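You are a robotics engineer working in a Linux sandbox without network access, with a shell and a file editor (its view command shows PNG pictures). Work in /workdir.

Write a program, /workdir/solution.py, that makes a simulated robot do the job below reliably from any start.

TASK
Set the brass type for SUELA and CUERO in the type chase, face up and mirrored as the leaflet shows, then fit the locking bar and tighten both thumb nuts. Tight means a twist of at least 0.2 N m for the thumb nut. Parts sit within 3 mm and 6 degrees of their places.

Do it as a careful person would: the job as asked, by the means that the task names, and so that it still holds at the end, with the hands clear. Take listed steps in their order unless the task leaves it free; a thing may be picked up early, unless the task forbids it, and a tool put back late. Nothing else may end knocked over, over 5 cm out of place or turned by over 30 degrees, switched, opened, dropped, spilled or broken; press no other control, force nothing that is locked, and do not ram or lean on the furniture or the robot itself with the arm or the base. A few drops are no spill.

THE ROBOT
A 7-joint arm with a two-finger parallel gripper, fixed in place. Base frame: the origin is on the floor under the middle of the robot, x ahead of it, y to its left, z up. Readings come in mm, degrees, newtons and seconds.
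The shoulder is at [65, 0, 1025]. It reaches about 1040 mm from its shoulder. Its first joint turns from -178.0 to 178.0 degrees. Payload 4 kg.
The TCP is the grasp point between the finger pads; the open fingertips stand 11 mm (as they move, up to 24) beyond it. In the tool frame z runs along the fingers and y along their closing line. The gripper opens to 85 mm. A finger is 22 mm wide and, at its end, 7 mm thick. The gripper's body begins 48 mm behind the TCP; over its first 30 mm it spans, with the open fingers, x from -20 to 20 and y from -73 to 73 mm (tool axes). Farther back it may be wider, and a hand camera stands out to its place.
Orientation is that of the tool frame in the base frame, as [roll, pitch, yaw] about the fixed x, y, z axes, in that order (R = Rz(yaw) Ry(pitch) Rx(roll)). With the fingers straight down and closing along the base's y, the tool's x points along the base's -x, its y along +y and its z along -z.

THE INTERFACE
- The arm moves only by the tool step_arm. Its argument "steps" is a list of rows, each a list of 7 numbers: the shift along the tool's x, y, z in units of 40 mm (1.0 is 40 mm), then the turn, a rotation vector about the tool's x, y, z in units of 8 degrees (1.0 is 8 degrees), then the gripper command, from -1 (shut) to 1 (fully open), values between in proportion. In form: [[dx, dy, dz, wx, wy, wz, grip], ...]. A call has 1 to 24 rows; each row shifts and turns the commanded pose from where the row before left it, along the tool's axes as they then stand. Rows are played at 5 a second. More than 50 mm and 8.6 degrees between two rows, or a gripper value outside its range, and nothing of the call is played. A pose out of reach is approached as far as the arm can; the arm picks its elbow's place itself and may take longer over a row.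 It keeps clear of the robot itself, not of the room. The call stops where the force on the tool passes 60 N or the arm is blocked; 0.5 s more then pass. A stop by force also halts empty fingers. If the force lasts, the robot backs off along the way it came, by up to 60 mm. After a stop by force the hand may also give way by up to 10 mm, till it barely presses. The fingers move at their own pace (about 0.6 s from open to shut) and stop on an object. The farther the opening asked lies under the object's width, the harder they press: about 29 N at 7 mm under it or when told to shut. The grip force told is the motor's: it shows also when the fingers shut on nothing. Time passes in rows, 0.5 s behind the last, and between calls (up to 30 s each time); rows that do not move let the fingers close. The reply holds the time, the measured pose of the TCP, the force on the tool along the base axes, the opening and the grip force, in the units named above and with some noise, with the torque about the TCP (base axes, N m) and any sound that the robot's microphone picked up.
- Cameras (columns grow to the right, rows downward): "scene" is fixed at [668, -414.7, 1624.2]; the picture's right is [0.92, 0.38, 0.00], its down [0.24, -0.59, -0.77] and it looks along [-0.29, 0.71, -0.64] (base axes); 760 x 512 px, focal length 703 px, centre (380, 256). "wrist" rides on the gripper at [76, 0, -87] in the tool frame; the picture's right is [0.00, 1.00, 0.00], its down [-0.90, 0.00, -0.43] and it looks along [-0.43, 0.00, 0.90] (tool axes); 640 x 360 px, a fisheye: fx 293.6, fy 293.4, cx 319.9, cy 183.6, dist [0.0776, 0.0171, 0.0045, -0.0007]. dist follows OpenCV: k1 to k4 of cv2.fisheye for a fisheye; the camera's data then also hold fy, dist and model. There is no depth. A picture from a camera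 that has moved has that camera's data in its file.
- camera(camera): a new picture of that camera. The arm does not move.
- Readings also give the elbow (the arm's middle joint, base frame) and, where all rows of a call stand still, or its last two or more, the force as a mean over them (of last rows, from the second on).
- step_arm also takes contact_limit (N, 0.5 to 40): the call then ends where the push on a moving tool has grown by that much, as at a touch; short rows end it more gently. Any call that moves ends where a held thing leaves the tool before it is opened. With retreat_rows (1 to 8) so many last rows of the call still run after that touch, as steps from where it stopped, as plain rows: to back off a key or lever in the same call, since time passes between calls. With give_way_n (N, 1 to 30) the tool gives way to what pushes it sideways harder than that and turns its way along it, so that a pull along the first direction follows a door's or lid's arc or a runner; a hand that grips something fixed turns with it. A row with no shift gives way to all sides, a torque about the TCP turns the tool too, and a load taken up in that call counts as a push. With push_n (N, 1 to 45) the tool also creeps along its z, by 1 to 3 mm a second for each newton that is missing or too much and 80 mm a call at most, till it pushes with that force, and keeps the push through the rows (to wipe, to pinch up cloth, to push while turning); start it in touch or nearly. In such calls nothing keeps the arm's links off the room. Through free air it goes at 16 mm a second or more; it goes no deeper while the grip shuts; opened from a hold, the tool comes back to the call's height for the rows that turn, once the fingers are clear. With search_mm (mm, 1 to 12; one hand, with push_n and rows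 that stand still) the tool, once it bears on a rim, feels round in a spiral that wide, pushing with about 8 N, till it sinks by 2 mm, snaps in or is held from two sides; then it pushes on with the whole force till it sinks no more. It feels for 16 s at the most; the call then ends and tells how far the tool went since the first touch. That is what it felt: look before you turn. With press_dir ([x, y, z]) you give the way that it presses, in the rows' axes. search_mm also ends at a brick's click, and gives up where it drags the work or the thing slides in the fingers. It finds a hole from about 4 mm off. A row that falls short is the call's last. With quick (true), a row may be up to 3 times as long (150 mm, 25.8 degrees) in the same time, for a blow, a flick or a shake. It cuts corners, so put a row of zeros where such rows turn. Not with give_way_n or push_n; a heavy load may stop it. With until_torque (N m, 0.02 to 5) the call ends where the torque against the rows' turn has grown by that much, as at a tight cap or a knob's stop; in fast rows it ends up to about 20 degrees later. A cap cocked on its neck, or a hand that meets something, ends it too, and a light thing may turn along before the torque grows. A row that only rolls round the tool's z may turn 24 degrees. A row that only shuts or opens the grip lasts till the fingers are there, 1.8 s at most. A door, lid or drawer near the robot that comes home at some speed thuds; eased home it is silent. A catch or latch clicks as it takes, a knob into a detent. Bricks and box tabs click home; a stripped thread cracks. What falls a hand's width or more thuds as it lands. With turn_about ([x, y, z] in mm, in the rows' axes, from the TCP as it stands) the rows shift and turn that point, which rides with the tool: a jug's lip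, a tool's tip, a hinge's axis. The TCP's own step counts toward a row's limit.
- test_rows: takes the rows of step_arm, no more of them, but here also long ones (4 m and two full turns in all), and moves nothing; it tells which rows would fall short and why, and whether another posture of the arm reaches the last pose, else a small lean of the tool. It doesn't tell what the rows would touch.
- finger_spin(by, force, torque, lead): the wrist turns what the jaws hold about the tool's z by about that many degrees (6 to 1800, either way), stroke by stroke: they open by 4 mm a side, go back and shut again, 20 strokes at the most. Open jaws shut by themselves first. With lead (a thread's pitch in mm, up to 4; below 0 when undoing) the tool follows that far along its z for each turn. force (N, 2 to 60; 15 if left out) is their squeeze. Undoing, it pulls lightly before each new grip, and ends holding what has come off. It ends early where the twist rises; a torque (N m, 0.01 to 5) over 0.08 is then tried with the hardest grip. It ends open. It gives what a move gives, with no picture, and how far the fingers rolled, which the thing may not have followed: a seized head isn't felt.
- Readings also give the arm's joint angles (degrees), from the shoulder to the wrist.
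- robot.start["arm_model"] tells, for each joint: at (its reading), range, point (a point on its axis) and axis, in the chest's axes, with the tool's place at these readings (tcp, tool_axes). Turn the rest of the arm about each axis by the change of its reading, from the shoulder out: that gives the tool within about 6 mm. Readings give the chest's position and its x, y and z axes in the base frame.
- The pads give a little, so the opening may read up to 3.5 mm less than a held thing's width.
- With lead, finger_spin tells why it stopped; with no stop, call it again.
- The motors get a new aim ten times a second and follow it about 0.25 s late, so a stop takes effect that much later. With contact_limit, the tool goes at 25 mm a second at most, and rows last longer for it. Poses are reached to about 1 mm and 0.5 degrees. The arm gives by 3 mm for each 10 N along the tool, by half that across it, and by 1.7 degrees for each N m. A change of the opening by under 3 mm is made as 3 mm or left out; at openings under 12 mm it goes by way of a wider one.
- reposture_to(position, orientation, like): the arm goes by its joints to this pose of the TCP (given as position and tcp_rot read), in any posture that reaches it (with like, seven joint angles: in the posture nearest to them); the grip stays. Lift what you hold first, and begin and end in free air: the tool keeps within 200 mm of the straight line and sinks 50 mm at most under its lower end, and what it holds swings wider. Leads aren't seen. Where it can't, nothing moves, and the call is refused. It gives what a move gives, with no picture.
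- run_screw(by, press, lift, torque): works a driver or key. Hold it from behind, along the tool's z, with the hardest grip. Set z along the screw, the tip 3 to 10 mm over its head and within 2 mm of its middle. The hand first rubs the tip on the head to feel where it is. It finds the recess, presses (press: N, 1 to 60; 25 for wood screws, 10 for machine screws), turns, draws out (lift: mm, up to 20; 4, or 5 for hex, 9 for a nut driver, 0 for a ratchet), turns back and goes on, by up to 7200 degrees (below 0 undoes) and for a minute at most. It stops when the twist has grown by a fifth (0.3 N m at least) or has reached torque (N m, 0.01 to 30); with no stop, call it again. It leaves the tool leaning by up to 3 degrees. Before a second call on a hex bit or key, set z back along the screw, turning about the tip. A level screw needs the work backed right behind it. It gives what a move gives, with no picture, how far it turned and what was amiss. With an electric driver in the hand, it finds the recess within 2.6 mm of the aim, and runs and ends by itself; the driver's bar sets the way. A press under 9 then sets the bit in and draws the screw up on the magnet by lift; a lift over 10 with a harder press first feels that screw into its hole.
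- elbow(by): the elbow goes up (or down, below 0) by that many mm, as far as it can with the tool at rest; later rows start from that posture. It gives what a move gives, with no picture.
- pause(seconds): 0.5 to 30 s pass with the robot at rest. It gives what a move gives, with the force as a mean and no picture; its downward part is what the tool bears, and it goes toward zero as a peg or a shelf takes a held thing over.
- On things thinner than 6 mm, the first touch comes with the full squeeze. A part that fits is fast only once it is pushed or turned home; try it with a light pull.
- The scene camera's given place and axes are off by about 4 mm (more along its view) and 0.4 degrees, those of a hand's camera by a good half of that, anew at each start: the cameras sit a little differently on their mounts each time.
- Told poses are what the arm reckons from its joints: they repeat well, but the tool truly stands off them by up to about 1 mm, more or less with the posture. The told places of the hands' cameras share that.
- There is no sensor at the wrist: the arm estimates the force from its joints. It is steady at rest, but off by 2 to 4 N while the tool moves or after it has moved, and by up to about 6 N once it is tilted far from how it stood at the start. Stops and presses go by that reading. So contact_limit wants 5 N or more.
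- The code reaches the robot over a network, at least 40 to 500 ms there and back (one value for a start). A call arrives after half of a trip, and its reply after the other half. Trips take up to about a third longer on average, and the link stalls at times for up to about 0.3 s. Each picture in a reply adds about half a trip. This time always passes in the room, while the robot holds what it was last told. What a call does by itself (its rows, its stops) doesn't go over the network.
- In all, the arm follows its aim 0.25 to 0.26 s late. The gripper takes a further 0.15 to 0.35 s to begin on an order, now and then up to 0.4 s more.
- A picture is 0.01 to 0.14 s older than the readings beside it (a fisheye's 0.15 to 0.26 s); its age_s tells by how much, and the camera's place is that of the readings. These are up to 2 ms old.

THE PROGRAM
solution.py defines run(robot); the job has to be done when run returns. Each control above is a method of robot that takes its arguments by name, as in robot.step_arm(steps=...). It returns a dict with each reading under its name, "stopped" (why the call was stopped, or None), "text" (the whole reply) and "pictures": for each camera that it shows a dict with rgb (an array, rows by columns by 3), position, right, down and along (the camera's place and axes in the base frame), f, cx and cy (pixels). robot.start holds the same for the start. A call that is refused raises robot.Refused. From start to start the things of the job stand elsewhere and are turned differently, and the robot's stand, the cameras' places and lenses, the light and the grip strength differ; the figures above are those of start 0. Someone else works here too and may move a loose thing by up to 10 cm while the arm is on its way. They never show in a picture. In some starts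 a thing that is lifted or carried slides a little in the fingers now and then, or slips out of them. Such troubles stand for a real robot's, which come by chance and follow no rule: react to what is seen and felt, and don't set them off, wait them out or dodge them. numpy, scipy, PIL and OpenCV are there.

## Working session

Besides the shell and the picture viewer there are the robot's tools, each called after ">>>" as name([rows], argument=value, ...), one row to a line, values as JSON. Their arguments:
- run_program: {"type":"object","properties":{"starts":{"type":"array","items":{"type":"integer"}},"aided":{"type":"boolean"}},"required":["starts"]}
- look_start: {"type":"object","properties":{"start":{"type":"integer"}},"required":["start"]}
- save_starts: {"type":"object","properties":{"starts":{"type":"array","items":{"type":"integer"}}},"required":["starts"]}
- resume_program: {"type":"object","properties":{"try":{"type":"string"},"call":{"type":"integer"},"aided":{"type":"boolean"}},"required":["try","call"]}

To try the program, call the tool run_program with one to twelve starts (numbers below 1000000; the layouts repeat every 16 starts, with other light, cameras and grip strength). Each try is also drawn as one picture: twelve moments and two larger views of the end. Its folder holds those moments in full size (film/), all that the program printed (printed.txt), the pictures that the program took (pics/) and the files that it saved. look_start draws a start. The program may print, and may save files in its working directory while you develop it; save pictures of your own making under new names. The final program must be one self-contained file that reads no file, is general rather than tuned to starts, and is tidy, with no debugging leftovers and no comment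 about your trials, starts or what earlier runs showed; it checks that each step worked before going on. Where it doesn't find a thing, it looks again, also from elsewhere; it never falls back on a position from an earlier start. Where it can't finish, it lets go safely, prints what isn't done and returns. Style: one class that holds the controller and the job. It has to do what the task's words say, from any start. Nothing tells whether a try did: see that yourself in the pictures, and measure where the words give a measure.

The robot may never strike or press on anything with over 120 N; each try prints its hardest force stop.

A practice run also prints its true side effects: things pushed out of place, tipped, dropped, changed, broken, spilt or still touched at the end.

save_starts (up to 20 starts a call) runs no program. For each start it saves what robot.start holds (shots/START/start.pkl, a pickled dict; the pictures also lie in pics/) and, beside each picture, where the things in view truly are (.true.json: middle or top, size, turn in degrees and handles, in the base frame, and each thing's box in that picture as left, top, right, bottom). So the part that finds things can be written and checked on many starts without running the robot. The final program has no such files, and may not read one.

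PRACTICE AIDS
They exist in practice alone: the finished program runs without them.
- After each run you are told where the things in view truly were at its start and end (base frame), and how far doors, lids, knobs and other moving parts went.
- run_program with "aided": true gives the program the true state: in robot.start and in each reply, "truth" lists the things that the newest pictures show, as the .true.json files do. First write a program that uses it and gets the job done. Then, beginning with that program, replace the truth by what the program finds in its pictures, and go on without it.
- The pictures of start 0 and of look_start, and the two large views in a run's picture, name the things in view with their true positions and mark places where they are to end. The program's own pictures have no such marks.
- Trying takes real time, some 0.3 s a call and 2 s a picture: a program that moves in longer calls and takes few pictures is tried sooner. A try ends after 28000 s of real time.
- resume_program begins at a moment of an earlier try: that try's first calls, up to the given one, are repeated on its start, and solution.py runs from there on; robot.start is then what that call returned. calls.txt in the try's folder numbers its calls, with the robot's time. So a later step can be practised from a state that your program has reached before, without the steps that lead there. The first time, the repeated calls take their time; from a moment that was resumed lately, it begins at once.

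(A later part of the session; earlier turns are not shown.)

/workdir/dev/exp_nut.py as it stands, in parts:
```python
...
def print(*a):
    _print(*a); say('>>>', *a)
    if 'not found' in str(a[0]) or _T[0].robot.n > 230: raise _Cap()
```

>>> run_program(starts=[320,321,322,323,324,325,326,327,328,329,330,331], aided=false)

```text
start 320: the program ran to its end; ended at 1320 s after 723 calls; force stops 0; side effects: none; picture: runs/045_start320/film.png
truly, at the start (base frame, mm): letter s type middle [574.0, 483.0, 752.0], turned 168.0 degrees; letter u type middle [308.0, 806.0, 752.0], turned 86.0 degrees; letter e type middle [291.0, 390.0, 752.0], turned 78.0 degrees; letter l type middle [258.0, 618.0, 752.0], turned -124.0 degrees; letter a type middle [472.0, 340.0, 752.0], turned -30.0 degrees; letter c type middle [258.0, 729.0, 752.0], turned -94.0 degrees; letter u type middle [603.0, 401.0, 752.0], turned 29.0 degrees; letter e type middle [214.0, 575.0, 752.0], turned -117.0 degrees; letter r type middle [255.0, 425.0, 752.0], turned -8.0 degrees; letter o type middle [197.0, 526.0, 752.0], turned 90.0 degrees; locking bar middle [435.0, 658.0, 744.0], turned -18.0 degrees; thumb nut middle [88.0, 608.0, 747.0], turned 54.0 degrees; thumb nut middle [450.0, 247.0, 747.0], turned 152.0 degrees; type chase middle [362.0, 518.0, 760.0], turned -45.0 degrees; letter t type middle [488.0, 304.0, 752.0], turned -35.0 degrees; letter m type middle [276.0, 686.0, 752.0], turned -51.0 degrees
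truly, at the end (base frame, mm): letter s type middle [428.0, 538.0, 764.0], turned 135.0 degrees; letter u type middle [390.0, 522.0, 764.0], turned -45.0 degrees; letter e type middle [406.0, 560.0, 764.0], turned -45.0 degrees; letter l type middle [397.0, 570.0, 764.0], turned -45.0 degrees; letter a type middle [384.0, 582.0, 764.0], turned -45.0 degrees; letter c type middle [402.0, 510.0, 764.0], turned -45.0 degrees; letter u type middle [417.0, 549.0, 764.0], turned -45.0 degrees; letter e type middle [379.0, 533.0, 764.0], turned -45.0 degrees; letter r type middle [369.0, 544.0, 764.0], turned -45.0 degrees; letter o type middle [356.0, 557.0, 764.0], turned 135.0 degrees; locking bar middle [392.0, 547.0, 763.0], turned -45.0 degrees; thumb nut middle [449.0, 491.0, 775.0], turned 2.0 degrees; thumb nut middle [335.0, 604.0, 775.0], turned 148.0 degrees; type chase middle [362.0, 518.0, 760.0], turned -45.0 degrees; letter m type middle [276.0, 686.0, 752.0], turned -51.0 degrees; leaflet middle [553.0, 791.0, 873.0], turned -45.0 degrees
The job is done.

start 321: the program ran to its end; ended at 1037 s after 619 calls; force stops 0; side effects: none; picture: runs/045_start321/film.png
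truly, at the start (base frame, mm): letter s type middle [558.0, 442.0, 752.0], turned 138.0 degrees; letter u type middle [129.0, 484.0, 752.0], turned -126.0 degrees; letter e type middle [468.0, 617.0, 752.0], turned 3.0 degrees; letter l type middle [229.0, 621.0, 752.0], turned -142.0 degrees; letter a type middle [563.0, 362.0, 752.0], turned -111.0 degrees; letter c type middle [331.0, 634.0, 752.0], turned -70.0 degrees; letter u type middle [503.0, 374.0, 752.0], turned 50.0 degrees; letter e type middle [298.0, 333.0, 752.0], turned -82.0 degrees; letter r type middle [548.0, 278.0, 752.0], turned -93.0 degrees; letter o type middle [234.0, 539.0, 752.0], turned -29.0 degrees; locking bar middle [450.0, 525.0, 744.0], turned -46.0 degrees; thumb nut middle [185.0, 464.0, 747.0], turned 166.0 degrees; thumb nut middle [389.0, 270.0, 747.0], turned -17.0 degrees; heel lift middle [617.0, 91.0, 744.0], turned -115.0 degrees; heel lift middle [619.0, 206.0, 744.0], turned -10.0 degrees; letter t type middle [488.0, 233.0, 752.0], turned -35.0 degrees
truly, at the end (base frame, mm): letter s type middle [430.0, 469.0, 764.0], turned 135.0 degrees; letter u type middle [418.0, 480.0, 764.0], turned -45.0 degrees; letter e type middle [380.0, 464.0, 764.0], turned -45.0 degrees; letter l type middle [397.0, 501.0, 764.0], turned -45.0 degrees; letter a type middle [385.0, 513.0, 764.0], turned -45.0 degrees; letter c type middle [403.0, 441.0, 764.0], turned -45.0 degrees; letter u type middle [391.0, 453.0, 764.0], turned -45.0 degrees; letter e type middle [407.0, 491.0, 764.0], turned -45.0 degrees; letter r type middle [370.0, 474.0, 764.0], turned -45.0 degrees; letter o type middle [358.0, 487.0, 764.0], turned 135.0 degrees; locking bar middle [393.0, 478.0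, 763.0], turned -45.0 degrees; thumb nut middle [449.0, 422.0, 775.0], turned 123.0 degrees; thumb nut middle [336.0, 534.0, 775.0], turned -20.0 degrees; type chase middle [363.0, 448.0, 760.0], turned -45.0 degrees; letter m type middle [276.0, 615.0, 752.0], turned -51.0 degrees; leaflet middle [585.0, 690.0, 873.0], turned -47.0 degrees
The job is done.

start 322: the program ran to its end; ended at 1688 s after 852 calls; force stops 0; side effects: none; picture: runs/045_start322/film.png
truly, at the start (base frame, mm): letter s type middle [333.0, 260.0, 752.0], turned 39.0 degrees; letter u type middle [195.0, 473.0, 752.0], turned 108.0 degrees; letter e type middle [723.0, 341.0, 752.0], turned 148.0 degrees; letter l type middle [457.0, 526.0, 752.0], turned -129.0 degrees; letter a type middle [303.0, 293.0, 752.0], turned 60.0 degrees; letter c type middle [511.0, 512.0, 752.0], turned -77.0 degrees; letter u type middle [451.0, 236.0, 752.0], turned 122.0 degrees; letter e type middle [230.0, 439.0, 752.0], turned -37.0 degrees; letter r type middle [579.0, 312.0, 752.0], turned 86.0 degrees; letter o type middle [273.0, 480.0, 752.0], turned -54.0 degrees; locking bar middle [610.0, 415.0, 744.0], turned 131.0 degrees; thumb nut middle [144.0, 490.0, 747.0], turned -127.0 degrees; thumb nut middle [478.0, 299.0, 747.0], turned 1.0 degrees; letter t type middle [523.0, 198.0, 752.0], turned -35.0 degrees; heel lift middle [655.0, 170.0, 744.0], turned -10.0 degrees; heel lift middle [652.0, 56.0, 744.0], turned -115.0 degrees
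truly, at the end (base frame, mm): letter s type middle [464.0, 432.0, 764.0], turned 135.0 degrees; letter u type middle [426.0, 417.0, 764.0], turned -45.0 degrees; letter e type middle [415.0, 427.0, 764.0], turned -45.0 degrees; letter l type middle [431.0, 465.0, 764.0], turned -45.0 degrees; letter a type middle [420.0, 476.0, 764.0], turned -45.0 degrees; letter c type middle [437.0, 404.0, 764.0], turned -45.0 degrees; letter u type middle [453.0, 443.0, 764.0], turned -45.0 degrees; letter e type middle [442.0, 454.0, 764.0], turned -45.0 degrees; letter r type middle [404.0, 438.0, 764.0], turned -46.0 degrees; letter o type middle [391.0, 452.0, 764.0], turned 135.0 degrees; locking bar middle [428.0, 442.0, 763.0], turned 134.0 degrees; thumb nut middle [484.0, 385.0, 775.0], turned -175.0 degrees; thumb nut middle [371.0, 499.0, 775.0], turned -13.0 degrees; type chase middle [397.0, 412.0, 760.0], turned -45.0 degrees; letter m type middle [311.0, 580.0, 752.0], turned -51.0 degrees; leaflet middle [565.0, 667.0, 873.0], turned -45.0 degrees
Trouble: E slipped out of the fingers
Trouble: E slipped out of the fingers
The job is done.

start 323: the program ran to its end; ended at 1296 s after 668 calls; force stops 0; side effects: none; picture: runs/045_start323/film.png
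truly, at the start (base frame, mm): letter s type middle [511.0, 130.0, 752.0], turned 129.0 degrees; letter u type middle [287.0, 255.0, 752.0], turned -89.0 degrees; letter e type middle [559.0, 246.0, 752.0], turned -44.0 degrees; letter l type middle [423.0, 470.0, 752.0], turned -146.0 degrees; letter a type middle [667.0, 329.0, 752.0], turned 24.0 degrees; letter c type middle [388.0, 490.0, 752.0], turned -155.0 degrees; letter u type middle [796.0, 230.0, 752.0], turned 105.0 degrees; letter e type middle [221.0, 370.0, 752.0], turned 119.0 degrees; letter r type middle [391.0, 157.0, 752.0], turned 85.0 degrees; letter o type middle [277.0, 390.0, 752.0], turned 116.0 degrees; locking bar middle [548.0, 427.0, 744.0], turned -26.0 degrees; thumb nut middle [302.0, 438.0, 747.0], turned 7.0 degrees; thumb nut middle [594.0, 148.0, 747.0], turned -16.0 degrees; letter t type middle [559.0, 92.0, 752.0], turned -35.0 degrees; heel lift middle [688.0, -50.0, 744.0], turned -115.0 degrees; heel lift middle [690.0, 64.0, 744.0], turned -10.0 degrees
truly, at the end (base frame, mm): letter s type middle [499.0, 326.0, 764.0], turned 135.0 degrees; letter u type middle [488.0, 338.0, 764.0], turned -45.0 degrees; letter e type middle [476.0, 349.0, 764.0], turned -45.0 degrees; letter l type middle [467.0, 358.0, 764.0], turned -45.0 degrees; letter a type middle [455.0, 371.0, 764.0], turned -45.0 degrees; letter c type middle [473.0, 299.0, 764.0], turned -45.0 degrees; letter u type middle [461.0, 311.0, 764.0], turned -45.0 degrees; letter e type middle [450.0, 322.0, 764.0], turned -45.0 degrees; letter r type middle [439.0, 332.0, 764.0], turned -45.0 degrees; letter o type middle [427.0, 345.0, 764.0], turned 135.0 degrees; locking bar middle [462.0, 337.0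, 763.0], turned -45.0 degrees; thumb nut middle [405.0, 393.0, 775.0], turned -40.0 degrees; thumb nut middle [519.0, 279.0, 775.0], turned -15.0 degrees; type chase middle [432.0, 306.0, 760.0], turned -45.0 degrees; letter m type middle [346.0, 474.0, 752.0], turned -51.0 degrees; leaflet middle [634.0, 569.0, 873.0], turned -44.0 degrees
The job is done.

start 324: the program ran to its end; ended at 1003 s after 619 calls; force stops 0; side effects: none; picture: runs/045_start324/film.png
truly, at the start (base frame, mm): letter s type middle [442.0, 223.0, 752.0], turned 2.0 degrees; letter u type middle [347.0, 553.0, 752.0], turned 85.0 degrees; letter e type middle [657.0, 307.0, 752.0], turned -78.0 degrees; letter l type middle [170.0, 534.0, 752.0], turned 36.0 degrees; letter a type middle [229.0, 544.0, 752.0], turned -3.0 degrees; letter c type middle [250.0, 403.0, 752.0], turned 147.0 degrees; letter u type middle [338.0, 308.0, 752.0], turned 153.0 degrees; letter e type middle [349.0, 254.0, 752.0], turned 40.0 degrees; letter r type middle [590.0, 241.0, 752.0], turned 70.0 degrees; letter o type middle [282.0, 615.0, 752.0], turned 140.0 degrees; locking bar middle [542.0, 310.0, 744.0], turned 66.0 degrees; thumb nut middle [403.0, 611.0, 747.0], turned -79.0 degrees; thumb nut middle [380.0, 215.0, 747.0], turned 97.0 degrees; letter t type middle [523.0, 198.0, 752.0], turned -35.0 degrees; heel lift middle [652.0, 56.0, 744.0], turned -115.0 degrees; heel lift middle [655.0, 170.0, 744.0], turned -10.0 degrees
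truly, at the end (base frame, mm): letter s type middle [464.0, 433.0, 764.0], turned -45.0 degrees; letter u type middle [426.0, 417.0, 764.0], turned -45.0 degrees; letter e type middle [441.0, 455.0, 764.0], turned -45.0 degrees; letter l type middle [432.0, 465.0, 764.0], turned -45.0 degrees; letter a type middle [420.0, 477.0, 764.0], turned -45.0 degrees; letter c type middle [438.0, 405.0, 764.0], turned -45.0 degrees; letter u type middle [453.0, 444.0, 764.0], turned -45.0 degrees; letter e type middle [415.0, 428.0, 764.0], turned -45.0 degrees; letter r type middle [404.0, 439.0, 764.0], turned -45.0 degrees; letter o type middle [391.0, 452.0, 764.0], turned 135.0 degrees; locking bar middle [428.0, 443.0, 763.0], turned 135.0 degrees; thumb nut middle [484.0, 386.0, 775.0], turned -107.0 degrees; thumb nut middle [371.0, 499.0, 775.0], turned 91.0 degrees; type chase middle [397.0, 412.0, 760.0], turned -45.0 degrees; letter m type middle [311.0, 580.0, 752.0], turned -51.0 degrees; leaflet middle [583.0, 656.0, 873.0], turned -38.0 degrees
The job is done.

start 325: the program ran to its end; ended at 1569 s after 837 calls; force stops 0; side effects: none; picture: runs/045_start325/film.png
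truly, at the start (base frame, mm): letter s type middle [583.0, 325.0, 752.0], turned 142.0 degrees; letter u type middle [254.0, 537.0, 752.0], turned 143.0 degrees; letter e type middle [481.0, 339.0, 752.0], turned -33.0 degrees; letter l type middle [298.0, 727.0, 752.0], turned 66.0 degrees; letter a type middle [374.0, 260.0, 752.0], turned -28.0 degrees; letter c type middle [216.0, 483.0, 752.0], turned -87.0 degrees; letter u type middle [220.0, 316.0, 752.0], turned -118.0 degrees; letter e type middle [176.0, 336.0, 752.0], turned 7.0 degrees; letter r type middle [406.0, 297.0, 752.0], turned -77.0 degrees; letter o type middle [255.0, 293.0, 752.0], turned 123.0 degrees; locking bar middle [364.0, 559.0, 744.0], turned 132.0 degrees; thumb nut middle [214.0, 649.0, 747.0], turned -92.0 degrees; thumb nut middle [513.0, 408.0, 747.0], turned -120.0 degrees; letter m type middle [240.0, 580.0, 752.0], turned -51.0 degrees
truly, at the end (base frame, mm): letter s type middle [393.0, 432.0, 764.0], turned -45.0 degrees; letter u type middle [382.0, 444.0, 764.0], turned -45.0 degrees; letter e type middle [371.0, 455.0, 764.0], turned -45.0 degrees; letter l type middle [361.0, 464.0, 764.0], turned -45.0 degrees; letter a type middle [349.0, 477.0, 764.0], turned -45.0 degrees; letter c type middle [367.0, 405.0, 764.0], turned -45.0 degrees; letter u type middle [355.0, 417.0, 764.0], turned -45.0 degrees; letter e type middle [344.0, 428.0, 764.0], turned -45.0 degrees; letter r type middle [333.0, 438.0, 764.0], turned -45.0 degrees; letter o type middle [321.0, 451.0, 764.0], turned -46.0 degrees; locking bar middle [357.0, 443.0, 763.0], turned 135.0 degrees; thumb nut middle [413.0, 386.0, 775.0], turned -141.0 degrees; thumb nut middle [300.0, 499.0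, 775.0], turned -141.0 degrees; type chase middle [327.0, 412.0, 760.0], turned -45.0 degrees; letter m type middle [240.0, 580.0, 752.0], turned -51.0 degrees; leaflet middle [554.0, 614.0, 873.0], turned -47.0 degrees
Trouble: U slipped out of the fingers
Trouble: L slipped out of the fingers
The job is done.

start 326: the program ran to its end; ended at 1221 s after 677 calls; force stops 0; side effects: none; picture: runs/045_start326/film.png
truly, at the start (base frame, mm): letter s type middle [288.0, 322.0, 752.0], turned -16.0 degrees; letter u type middle [499.0, 531.0, 752.0], turned 88.0 degrees; letter e type middle [325.0, 270.0, 752.0], turned 38.0 degrees; letter l type middle [237.0, 569.0, 752.0], turned 88.0 degrees; letter a type middle [449.0, 329.0, 752.0], turned -55.0 degrees; letter c type middle [184.0, 567.0, 752.0], turned 79.0 degrees; letter u type middle [580.0, 321.0, 752.0], turned -98.0 degrees; letter e type middle [217.0, 668.0, 752.0], turned 114.0 degrees; letter r type middle [546.0, 395.0, 752.0], turned 70.0 degrees; letter o type middle [352.0, 632.0, 752.0], turned 158.0 degrees; locking bar middle [443.0, 525.0, 744.0], turned -44.0 degrees; thumb nut middle [174.0, 478.0, 747.0], turned 25.0 degrees; thumb nut middle [429.0, 263.0, 747.0], turned -114.0 degrees; type chase middle [362.0, 447.0, 760.0], turned -45.0 degrees; letter m type middle [276.0, 615.0, 752.0], turned -51.0 degrees
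truly, at the end (base frame, mm): letter s type middle [429.0, 468.0, 764.0], turned 135.0 degrees; letter u type middle [390.0, 452.0, 764.0], turned -45.0 degrees; letter e type middle [380.0, 464.0, 764.0], turned -45.0 degrees; letter l type middle [397.0, 500.0, 764.0], turned -45.0 degrees; letter a type middle [385.0, 512.0, 764.0], turned -45.0 degrees; letter c type middle [403.0, 441.0, 764.0], turned -45.0 degrees; letter u type middle [418.0, 480.0, 764.0], turned -45.0 degrees; letter e type middle [407.0, 491.0, 764.0], turned -45.0 degrees; letter r type middle [369.0, 474.0, 764.0], turned -45.0 degrees; letter o type middle [356.0, 487.0, 764.0], turned 135.0 degrees; locking bar middle [392.0, 478.0, 763.0], turned -45.0 degrees; thumb nut middle [449.0, 421.0, 775.0], turned -25.0 degrees; thumb nut middle [335.0, 534.0, 775.0], turned -121.0 degrees; type chase middle [362.0, 448.0, 760.0], turned -45.0 degrees; letter m type middle [276.0, 615.0, 752.0], turned -51.0 degrees; leaflet middle [592.0, 645.0, 873.0], turned -48.0 degrees
The job is done.

start 327: the program ran to its end; ended at 1192 s after 690 calls; force stops 0; side effects: none; picture: runs/045_start327/film.png
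truly, at the start (base frame, mm): letter s type middle [367.0, 286.0, 752.0], turned -86.0 degrees; letter u type middle [309.0, 280.0, 752.0], turned -46.0 degrees; letter e type middle [537.0, 264.0, 752.0], turned 121.0 degrees; letter l type middle [253.0, 364.0, 752.0], turned -138.0 degrees; letter a type middle [477.0, 320.0, 752.0], turned -59.0 degrees; letter c type middle [246.0, 588.0, 752.0], turned -151.0 degrees; letter u type middle [653.0, 377.0, 752.0], turned -145.0 degrees; letter e type middle [198.0, 495.0, 752.0], turned -143.0 degrees; letter r type middle [644.0, 310.0, 752.0], turned 39.0 degrees; letter o type middle [181.0, 405.0, 752.0], turned -82.0 degrees; locking bar middle [500.0, 478.0, 744.0], turned 138.0 degrees; thumb nut middle [422.0, 573.0, 747.0], turned 138.0 degrees; thumb nut middle [427.0, 278.0, 747.0], turned -83.0 degrees; letter t type middle [488.0, 233.0, 752.0], turned -35.0 degrees; type chase middle [362.0, 447.0, 760.0], turned -45.0 degrees; heel lift middle [619.0, 206.0, 744.0], turned -10.0 degrees
truly, at the end (base frame, mm): letter s type middle [429.0, 468.0, 764.0], turned -45.0 degrees; letter u type middle [417.0, 479.0, 764.0], turned -45.0 degrees; letter e type middle [406.0, 490.0, 764.0], turned -45.0 degrees; letter l type middle [396.0, 500.0, 764.0], turned -45.0 degrees; letter a type middle [384.0, 512.0, 764.0], turned -45.0 degrees; letter c type middle [402.0, 440.0, 764.0], turned -45.0 degrees; letter u type middle [390.0, 452.0, 764.0], turned -45.0 degrees; letter e type middle [379.0, 463.0, 764.0], turned -45.0 degrees; letter r type middle [369.0, 474.0, 764.0], turned -45.0 degrees; letter o type middle [356.0, 487.0, 764.0], turned 135.0 degrees; locking bar middle [393.0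, 477.0, 763.0], turned 135.0 degrees; thumb nut middle [335.0, 534.0, 775.0], turned 99.0 degrees; thumb nut middle [448.0, 421.0, 775.0], turned -94.0 degrees; type chase middle [362.0, 447.0, 760.0], turned -45.0 degrees; letter m type middle [276.0, 615.0, 752.0], turned -51.0 degrees; leaflet middle [552.0, 653.0, 873.0], turned -45.0 degrees
Trouble: U is not where it was seen
The job is done.

start 328: the program ran to its end; ended at 1169 s after 695 calls; force stops 0; side effects: none; picture: runs/045_start328/film.png
truly, at the start (base frame, mm): letter s type middle [660.0, 6.0, 752.0], turned -166.0 degrees; letter u type middle [432.0, 365.0, 752.0], turned 64.0 degrees; letter e type middle [565.0, 85.0, 752.0], turned -157.0 degrees; letter l type middle [414.0, 312.0, 752.0], turned 35.0 degrees; letter a type middle [608.0, 141.0, 752.0], turned 151.0 degrees; letter c type middle [577.0, 455.0, 752.0], turned -12.0 degrees; letter u type middle [678.0, 84.0, 752.0], turned 88.0 degrees; letter e type middle [567.0, 575.0, 752.0], turned -176.0 degrees; letter r type middle [576.0, 37.0, 752.0], turned 67.0 degrees; letter o type middle [464.0, 485.0, 752.0], turned 135.0 degrees; locking bar middle [696.0, 581.0, 744.0], turned 84.0 degrees; thumb nut middle [688.0, 382.0, 747.0], turned -75.0 degrees; thumb nut middle [785.0, 40.0, 747.0], turned 106.0 degrees; heel lift middle [501.0, -122.0, 744.0], turned -160.0 degrees; heel lift middle [583.0, -43.0, 744.0], turned -55.0 degrees; heel seat middle [701.0, -129.0, 769.0], turned -78.0 degrees
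truly, at the end (base frame, mm): letter s type middle [634.0, 277.0, 764.0], turned -90.0 degrees; letter u type middle [596.0, 293.0, 764.0], turned -90.0 degrees; letter e type middle [634.0, 309.0, 764.0], turned -90.0 degrees; letter l type middle [634.0, 323.0, 764.0], turned -90.0 degrees; letter a type middle [634.0, 341.0, 764.0], turned -90.0 degrees; letter c type middle [596.0, 277.0, 764.0], turned -90.0 degrees; letter u type middle [634.0, 293.0, 764.0], turned -90.0 degrees; letter e type middle [596.0, 309.0, 764.0], turned -90.0 degrees; letter r type middle [596.0, 324.0, 764.0], turned -90.0 degrees; letter o type middle [596.0, 342.0, 764.0], turned -91.0 degrees; locking bar middle [615.0, 310.0, 763.0], turned 90.0 degrees; thumb nut middle [615.0, 230.0, 775.0], turned -142.0 degrees; thumb nut middle [615.0, 390.0, 775.0], turned 14.0 degrees; type chase middle [572.0, 310.0, 760.0], turned -90.0 degrees; letter m type middle [630.0, 490.0, 752.0], turned -96.0 degrees; leaflet middle [874.0, 312.0, 873.0], turned -93.0 degrees
The job is done.

start 329: the program ran to its end; ended at 1290 s after 662 calls; force stops 0; side effects: none; picture: runs/045_start329/film.png
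truly, at the start (base frame, mm): letter s type middle [540.0, 159.0, 752.0], turned 177.0 degrees; letter u type middle [218.0, 327.0, 752.0], turned 81.0 degrees; letter e type middle [561.0, 274.0, 752.0], turned 139.0 degrees; letter l type middle [303.0, 623.0, 752.0], turned -155.0 degrees; letter a type middle [609.0, 348.0, 752.0], turned -1.0 degrees; letter c type middle [175.0, 438.0, 752.0], turned 59.0 degrees; letter u type middle [464.0, 241.0, 752.0], turned 9.0 degrees; letter e type middle [388.0, 514.0, 752.0], turned -10.0 degrees; letter r type middle [730.0, 350.0, 752.0], turned -92.0 degrees; letter o type middle [195.0, 487.0, 752.0], turned -126.0 degrees; locking bar middle [456.0, 512.0, 744.0], turned -41.0 degrees; thumb nut middle [130.0, 490.0, 747.0], turned -101.0 degrees; thumb nut middle [554.0, 368.0, 747.0], turned 89.0 degrees; letter t type middle [488.0, 163.0, 752.0], turned -35.0 degrees; heel lift middle [619.0, 135.0, 744.0], turned -10.0 degrees; heel lift middle [617.0, 20.0, 744.0], turned -115.0 degrees
truly, at the end (base frame, mm): letter s type middle [429.0, 397.0, 764.0], turned -45.0 degrees; letter u type middle [417.0, 408.0, 764.0], turned -45.0 degrees; letter e type middle [406.0, 419.0, 764.0], turned -45.0 degrees; letter l type middle [397.0, 429.0, 764.0], turned -45.0 degrees; letter a type middle [384.0, 442.0, 764.0], turned -45.0 degrees; letter c type middle [403.0, 370.0, 764.0], turned -45.0 degrees; letter u type middle [391.0, 381.0, 764.0], turned -45.0 degrees; letter e type middle [380.0, 392.0, 764.0], turned -45.0 degrees; letter r type middle [369.0, 403.0, 764.0], turned -45.0 degrees; letter o type middle [356.0, 416.0, 764.0], turned 135.0 degrees; locking bar middle [392.0, 407.0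, 763.0], turned -45.0 degrees; thumb nut middle [336.0, 463.0, 775.0], turned -176.0 degrees; thumb nut middle [449.0, 350.0, 775.0], turned 67.0 degrees; type chase middle [362.0, 377.0, 760.0], turned -45.0 degrees; letter m type middle [276.0, 544.0, 752.0], turned -51.0 degrees; leaflet middle [590.0, 572.0, 873.0], turned -46.0 degrees
The job is done.

start 330: the program ran to its end; ended at 1135 s after 639 calls; force stops 0; side effects: none; picture: runs/045_start330/film.png
truly, at the start (base frame, mm): letter s type middle [453.0, 339.0, 752.0], turned -141.0 degrees; letter u type middle [191.0, 502.0, 752.0], turned -129.0 degrees; letter e type middle [506.0, 142.0, 752.0], turned 149.0 degrees; letter l type middle [168.0, 673.0, 752.0], turned -137.0 degrees; letter a type middle [482.0, 242.0, 752.0], turned -34.0 degrees; letter c type middle [368.0, 549.0, 752.0], turned -138.0 degrees; letter u type middle [313.0, 232.0, 752.0], turned 70.0 degrees; letter e type middle [149.0, 444.0, 752.0], turned 148.0 degrees; letter r type middle [352.0, 174.0, 752.0], turned 83.0 degrees; letter o type middle [144.0, 546.0, 752.0], turned -28.0 degrees; locking bar middle [445.0, 520.0, 744.0], turned -44.0 degrees; thumb nut middle [281.0, 628.0, 747.0], turned 163.0 degrees; thumb nut middle [250.0, 267.0, 747.0], turned 120.0 degrees; letter t type middle [453.0, 198.0, 752.0], turned -35.0 degrees; heel lift middle [584.0, 170.0, 744.0], turned -10.0 degrees; type chase middle [327.0, 412.0, 760.0], turned -45.0 degrees
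truly, at the end (base frame, mm): letter s type middle [394.0, 432.0, 764.0], turned 135.0 degrees; letter u type middle [356.0, 417.0, 764.0], turned -45.0 degrees; letter e type middle [345.0, 428.0, 764.0], turned -45.0 degrees; letter l type middle [362.0, 465.0, 764.0], turned -45.0 degrees; letter a type middle [349.0, 477.0, 764.0], turned -45.0 degrees; letter c type middle [367.0, 405.0, 764.0], turned -45.0 degrees; letter u type middle [383.0, 444.0, 764.0], turned -45.0 degrees; letter e type middle [371.0, 455.0, 764.0], turned -45.0 degrees; letter r type middle [334.0, 438.0, 764.0], turned -45.0 degrees; letter o type middle [322.0, 451.0, 764.0], turned 135.0 degrees; locking bar middle [357.0, 441.0, 763.0], turned -45.0 degrees; thumb nut middle [300.0, 498.0, 775.0], turned 109.0 degrees; thumb nut middle [414.0, 385.0, 775.0], turned 88.0 degrees; type chase middle [327.0, 412.0, 760.0], turned -45.0 degrees; letter m type middle [240.0, 580.0, 752.0], turned -51.0 degrees; leaflet middle [596.0, 585.0, 873.0], turned -40.0 degrees
The job is done.

start 331: the program ran to its end; ended at 1694 s after 937 calls; force stops 0; side effects: none; picture: runs/045_start331/film.png
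truly, at the start (base frame, mm): letter s type middle [632.0, 152.0, 752.0], turned 18.0 degrees; letter u type middle [291.0, 497.0, 752.0], turned 157.0 degrees; letter e type middle [483.0, 240.0, 752.0], turned 144.0 degrees; letter l type middle [277.0, 437.0, 752.0], turned 156.0 degrees; letter a type middle [598.0, 314.0, 752.0], turned -120.0 degrees; letter c type middle [388.0, 530.0, 752.0], turned 180.0 degrees; letter u type middle [690.0, 231.0, 752.0], turned -125.0 degrees; letter e type middle [192.0, 491.0, 752.0], turned 78.0 degrees; letter r type middle [556.0, 127.0, 752.0], turned -84.0 degrees; letter o type middle [406.0, 622.0, 752.0], turned 156.0 degrees; locking bar middle [645.0, 432.0, 744.0], turned -64.0 degrees; thumb nut middle [527.0, 557.0, 747.0], turned 18.0 degrees; thumb nut middle [744.0, 305.0, 747.0], turned -65.0 degrees; letter m type middle [382.0, 580.0, 752.0], turned -51.0 degrees
truly, at the end (base frame, mm): letter s type middle [537.0, 425.0, 764.0], turned 136.0 degrees; letter u type middle [500.0, 409.0, 764.0], turned -44.0 degrees; letter e type middle [514.0, 447.0, 764.0], turned -44.0 degrees; letter l type middle [504.0, 456.0, 764.0], turned -44.0 degrees; letter a type middle [493.0, 468.0, 764.0], turned -44.0 degrees; letter c type middle [512.0, 397.0, 764.0], turned -44.0 degrees; letter u type middle [526.0, 436.0, 764.0], turned -44.0 degrees; letter e type middle [488.0, 419.0, 764.0], turned -44.0 degrees; letter r type middle [478.0, 430.0, 764.0], turned -44.0 degrees; letter o type middle [465.0, 442.0, 764.0], turned 136.0 degrees; locking bar middle [501.0, 434.0, 763.0], turned -44.0 degrees; thumb nut middle [558.0, 379.0, 775.0], turned -20.0 degrees; thumb nut middle [443.0, 489.0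, 775.0], turned -72.0 degrees; type chase middle [471.0, 403.0, 760.0], turned -44.0 degrees; letter m type middle [382.0, 580.0, 752.0], turned -51.0 degrees; leaflet middle [675.0, 673.0, 873.0], turned -48.0 degrees
Trouble: U slipped out of the fingers
Trouble: U slipped out of the fingers
Trouble: E slipped out of the fingers
The job is done.
```

```bash
cd /workdir; cat > /tmp/chk.py <<'E'
import numpy as np
D={320:"428 538 390 522 406 560 397 570 384 582 402 510 417 549 379 533 369 544 356 557 392 547 449 491 335 604 362 518 276 686",
321:"430 469 418 480 380 464 397 501 385 513 403 441 391 453 407 491 370 474 358 487 393 478 449 422 336 534 363 448 276 615",
322:"464 432 426 417 415 427 431 465 420 476 437 404 453 443 442 454 404 438 391 452 428 442 484 385 371 499 397 412 311 580",
323:"499 326 488 338 476 349 467 358 455 371 473 299 461 311 450 322 439 332 427 345 462 337 405 393 519 279 432 306 346 474",
324:"464 433 426 417 441 455 432 465 420 477 438 405 453 444 415 428 404 439 391 452 428 443 484 386 371 499 397 412 311 580",
325:"393 432 382 444 371 455 361 464 349 477 367 405 355 417 344 428 333 438 321 451 357 443 413 386 300 499 327 412 240 580",
326:"429 468 390 452 380 464 397 500 385 512 403 441 418 480 407 491 369 474 356 487 392 478 449 421 335 534 362 448 276 615",
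327:"429 468 417 479 406 490 396 500 384 512 402 440 390 452 379 463 369 474 356 487 393 477 335 534 448 421 362 447 276 615",
328:"634 277 596 293 634 309 634 323 634 341 596 277 634 293 596 309 596 324 596 342 615 310 615 230 615 390 572 310 630 490",
329:"429 397 417 408 406 419 397 429 384 442 403 370 391 381 380 392 369 403 356 416 392 407 336 463 449 350 362 377 276 544",
330:"394 432 356 417 345 428 362 465 349 477 367 405 383 444 371 455 334 438 322 451 357 441 300 498 414 385 327 412 240 580",
331:"537 425 500 409 514 447 504 456 493 468 512 397 526 436 488 419 478 430 465 442 501 434 558 379 443 489 471 403 382 580"}
W=dict(S=15,U=17,E=14,L=13,A=19,C=16,R=16,O=18)
for s,t in D.items():
    p=np.array(t.split(),float).reshape(-1,2); mid=p[11:13].mean(0); x=p[11]-p[12]; x/=np.linalg.norm(x); y=np.array([-x[1],x[0]])
    if (mid-p[13])@y<0: x,y=-x,-y
    q=(p-mid)@np.array([x,y]).T; worst=0
    for w,yy in (("SUELA",19),("CUERO",-19)):
        e=sum(W[c] for c in w)/2
        for c in w:
            pl=np.array([e-W[c]/2,yy]); e-=W[c]
            worst=max(worst,min(np.linalg.norm(q[i]-pl) for i,k in enumerate("SUELACUERO") if k==c))
    print(s,'worst letter %.1f mm'%worst,'bar %.1f'%np.linalg.norm(q[10]),'chase from spare M',(p[13]-p[14]))
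E
python3 /tmp/chk.py; ls runs/045_start320/film; python3 - <<'E'
import cv2,glob,numpy as np
print(cv2.imread('/workdir/runs/045_start331/film.png').shape)
E
```

```text
320 worst letter 1.3 mm bar 0.5 chase from spare M [  86. -168.]
321 worst letter 1.8 mm bar 0.5 chase from spare M [  87. -167.]
322 worst letter 1.8 mm bar 0.5 chase from spare M [  86. -168.]
323 worst letter 1.7 mm bar 1.0 chase from spare M [  86. -168.]
324 worst letter 1.5 mm bar 0.7 chase from spare M [  86. -168.]
325 worst letter 1.8 mm bar 0.7 chase from spare M [  87. -168.]
326 worst letter 1.6 mm bar 0.5 chase from spare M [  86. -167.]
327 worst letter 1.9 mm bar 1.6 chase from spare M [  86. -168.]
328 worst letter 1.5 mm bar 0.0 chase from spare M [ -58. -180.]
329 worst letter 1.6 mm bar 0.7 chase from spare M [  86. -167.]
330 worst letter 1.6 mm bar 0.5 chase from spare M [  87. -168.]
331 worst letter 1.5 mm bar 0.5 chase from spare M [  89. -177.]
00_0s.png
01_36s.png
02_101s.png
03_149s.png
04_241s.png
05_341s.png
06_500s.png
07_683s.png
08_806s.png
09_943s.png
10_1163s.png
11_1320s.png
(1000, 1280, 3)
```

View /workdir/runs/045_start331/film.png

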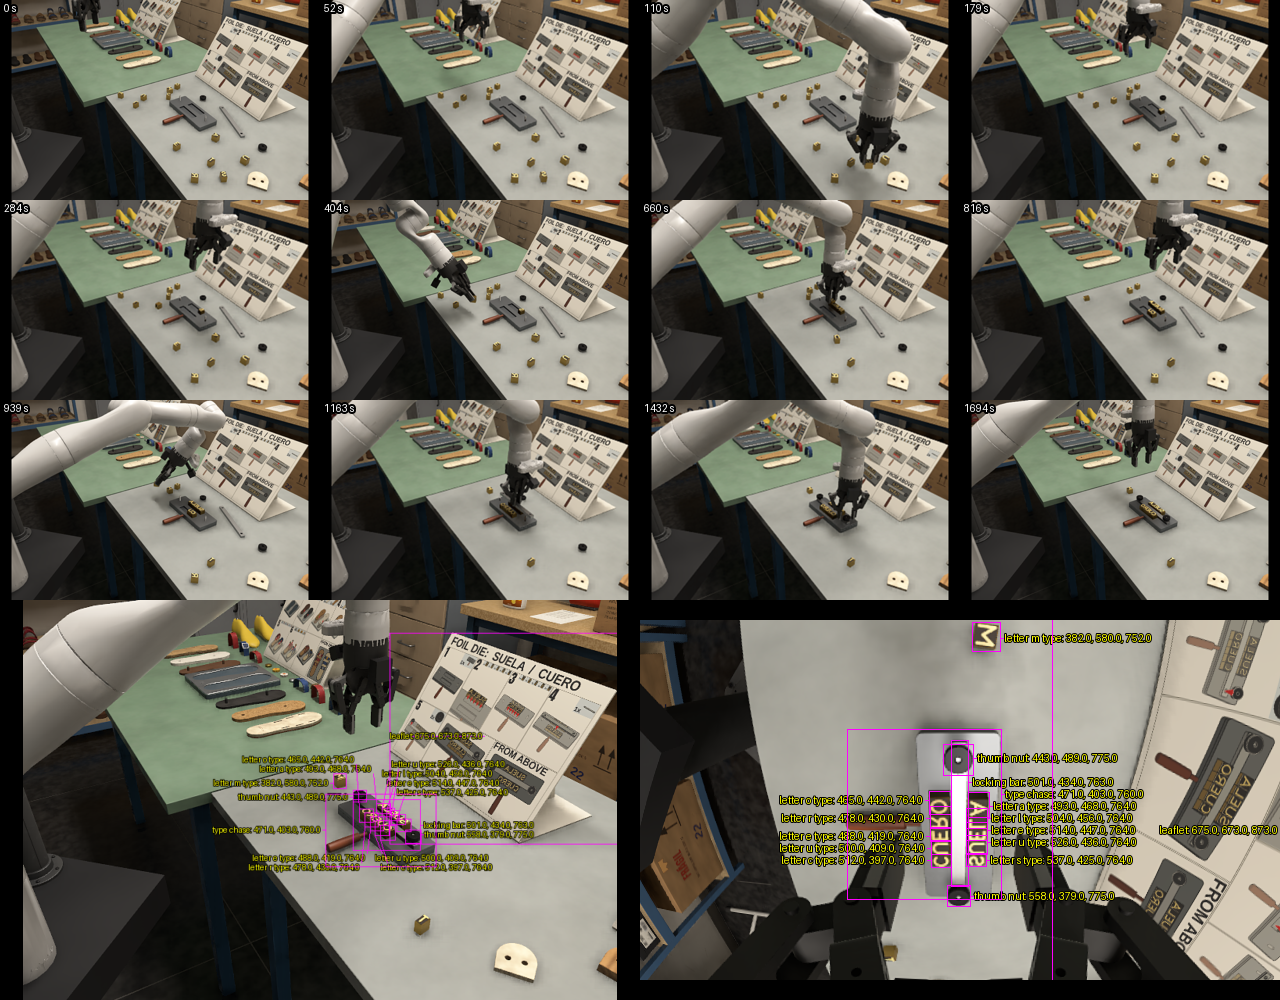

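```bash
cd /workdir; python3 - <<'E'
import cv2,numpy as np
ims=[]
for s in range(320,332):
    im=cv2.imread(f'/workdir/runs/045_start{s}/film.png')[620:980,640:1280].copy(); cv2.putText(im,str(s),(8,28),0,.9,(0,0,255),2); ims.append(im)
cv2.imwrite('/tmp/v.png',np.vstack([np.hstack(ims[k:k+3]) for k in range(0,12,3)]))
E
cmp solution.py runs/045_start331/solution.py && echo "same as tested"; grep -n "open(\|pickle\|truth\|imread\|imwrite\|^import\|^from\|print(\|^class\|^def run" solution.py; wc -l solution.py
```

```text
same as tested
6:import itertools
7:from collections import Counter
8:from types import SimpleNamespace as Record
10:import cv2
11:import numpy as np
12:from scipy import ndimage
13:from scipy.optimize import least_squares
14:from scipy.spatial.transform import Rotation
15:from scipy.special import ndtr
122:class TypeSetter:
1526:                print(f"While drawing back: {trouble}")
1547:                print(f"Trouble: {trouble}")
1553:        print("Not done: " + ", ".join(left) if left else "The job is done.")
1556:def run(robot):
1557 solution.py
```

View /tmp/v.png

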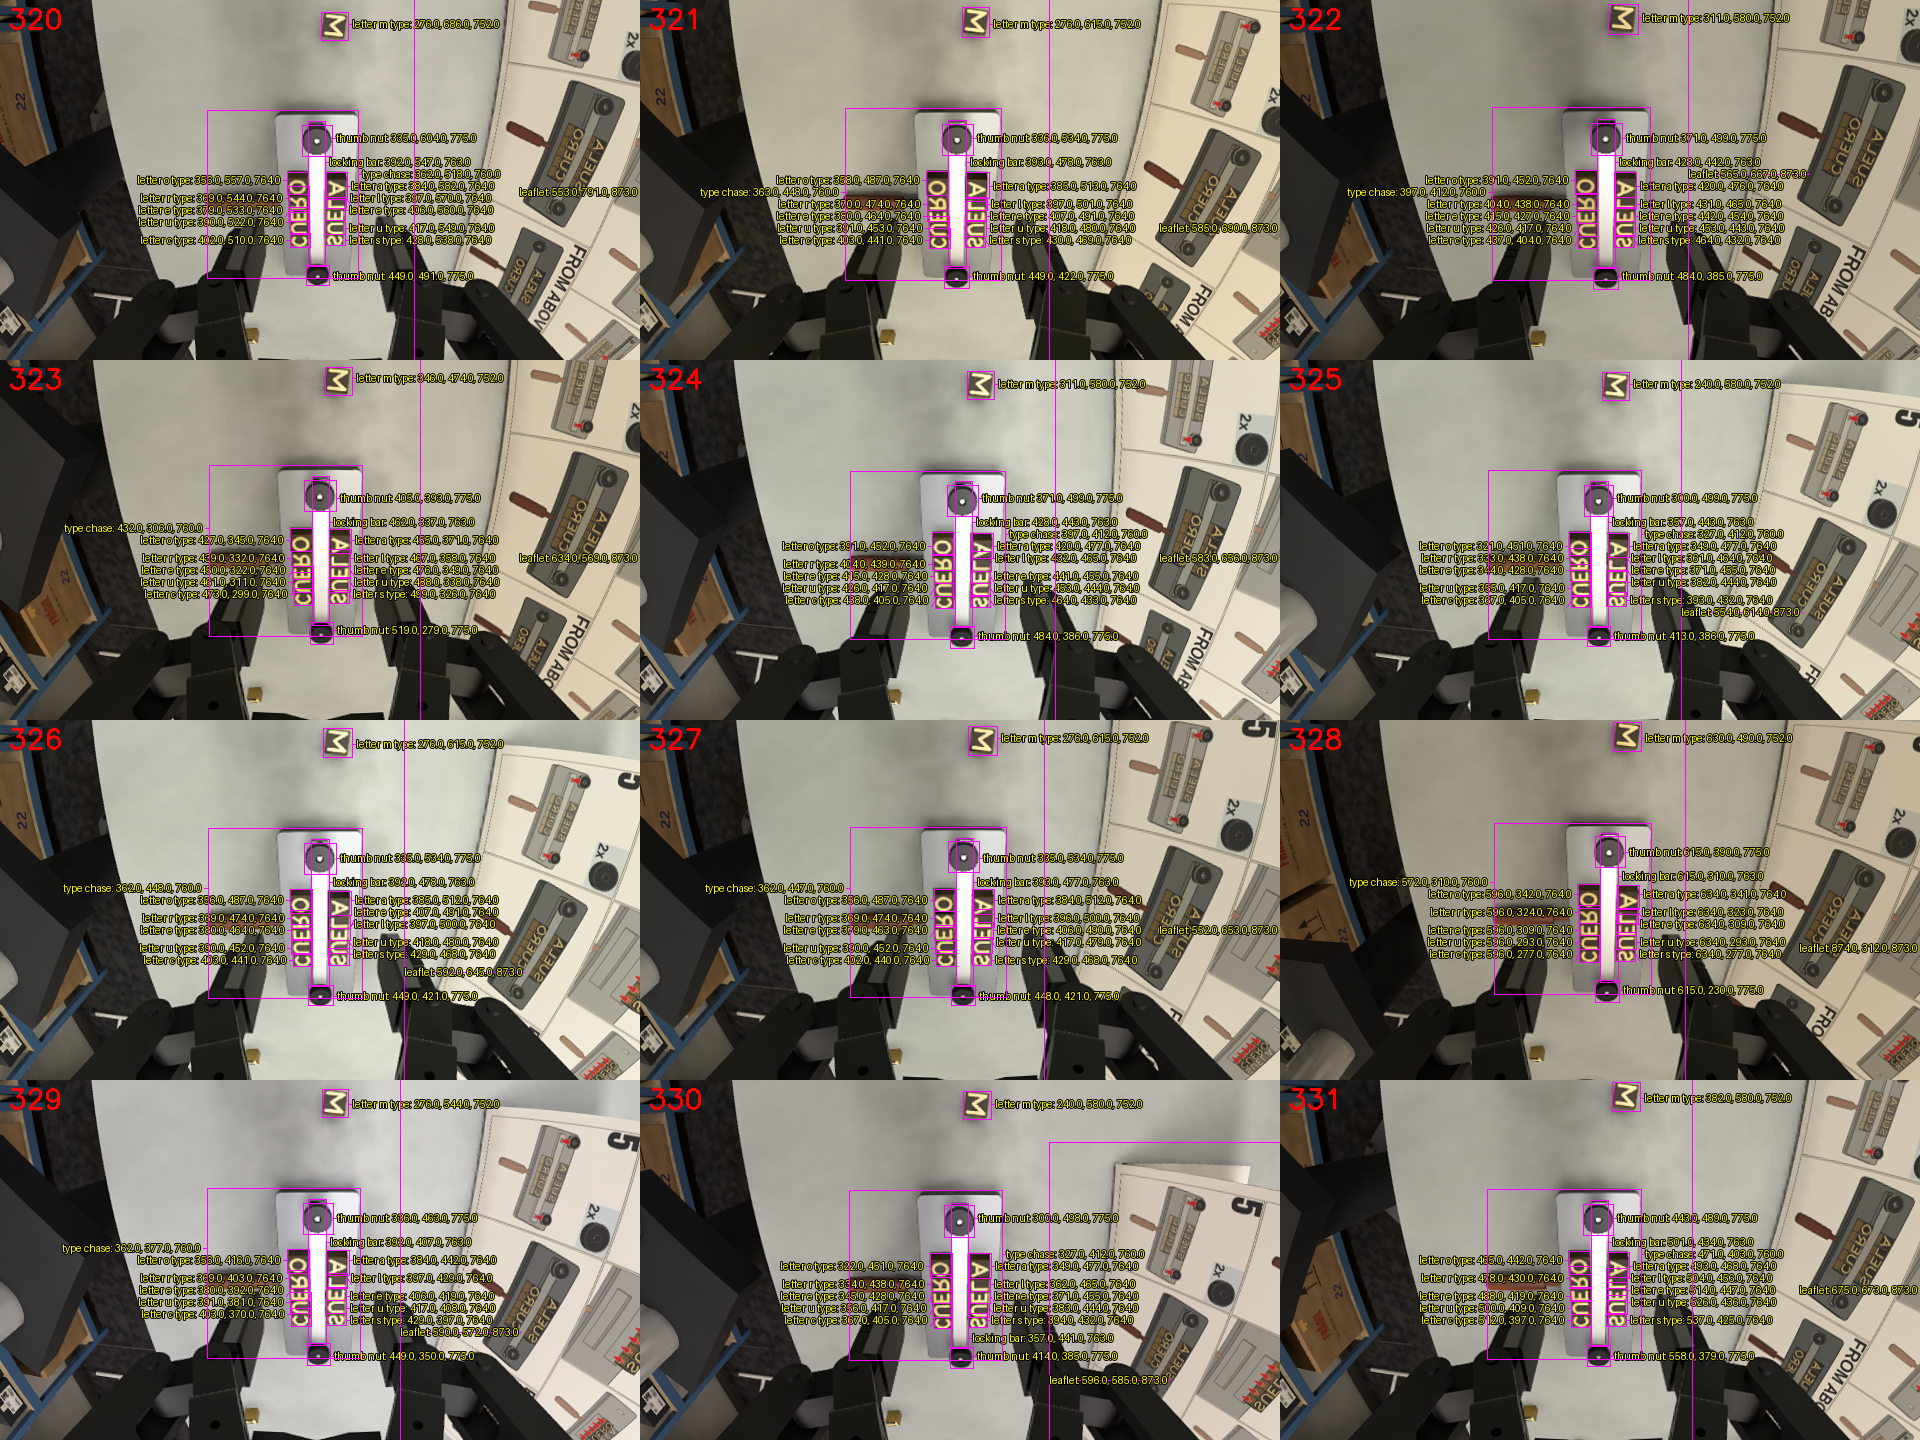

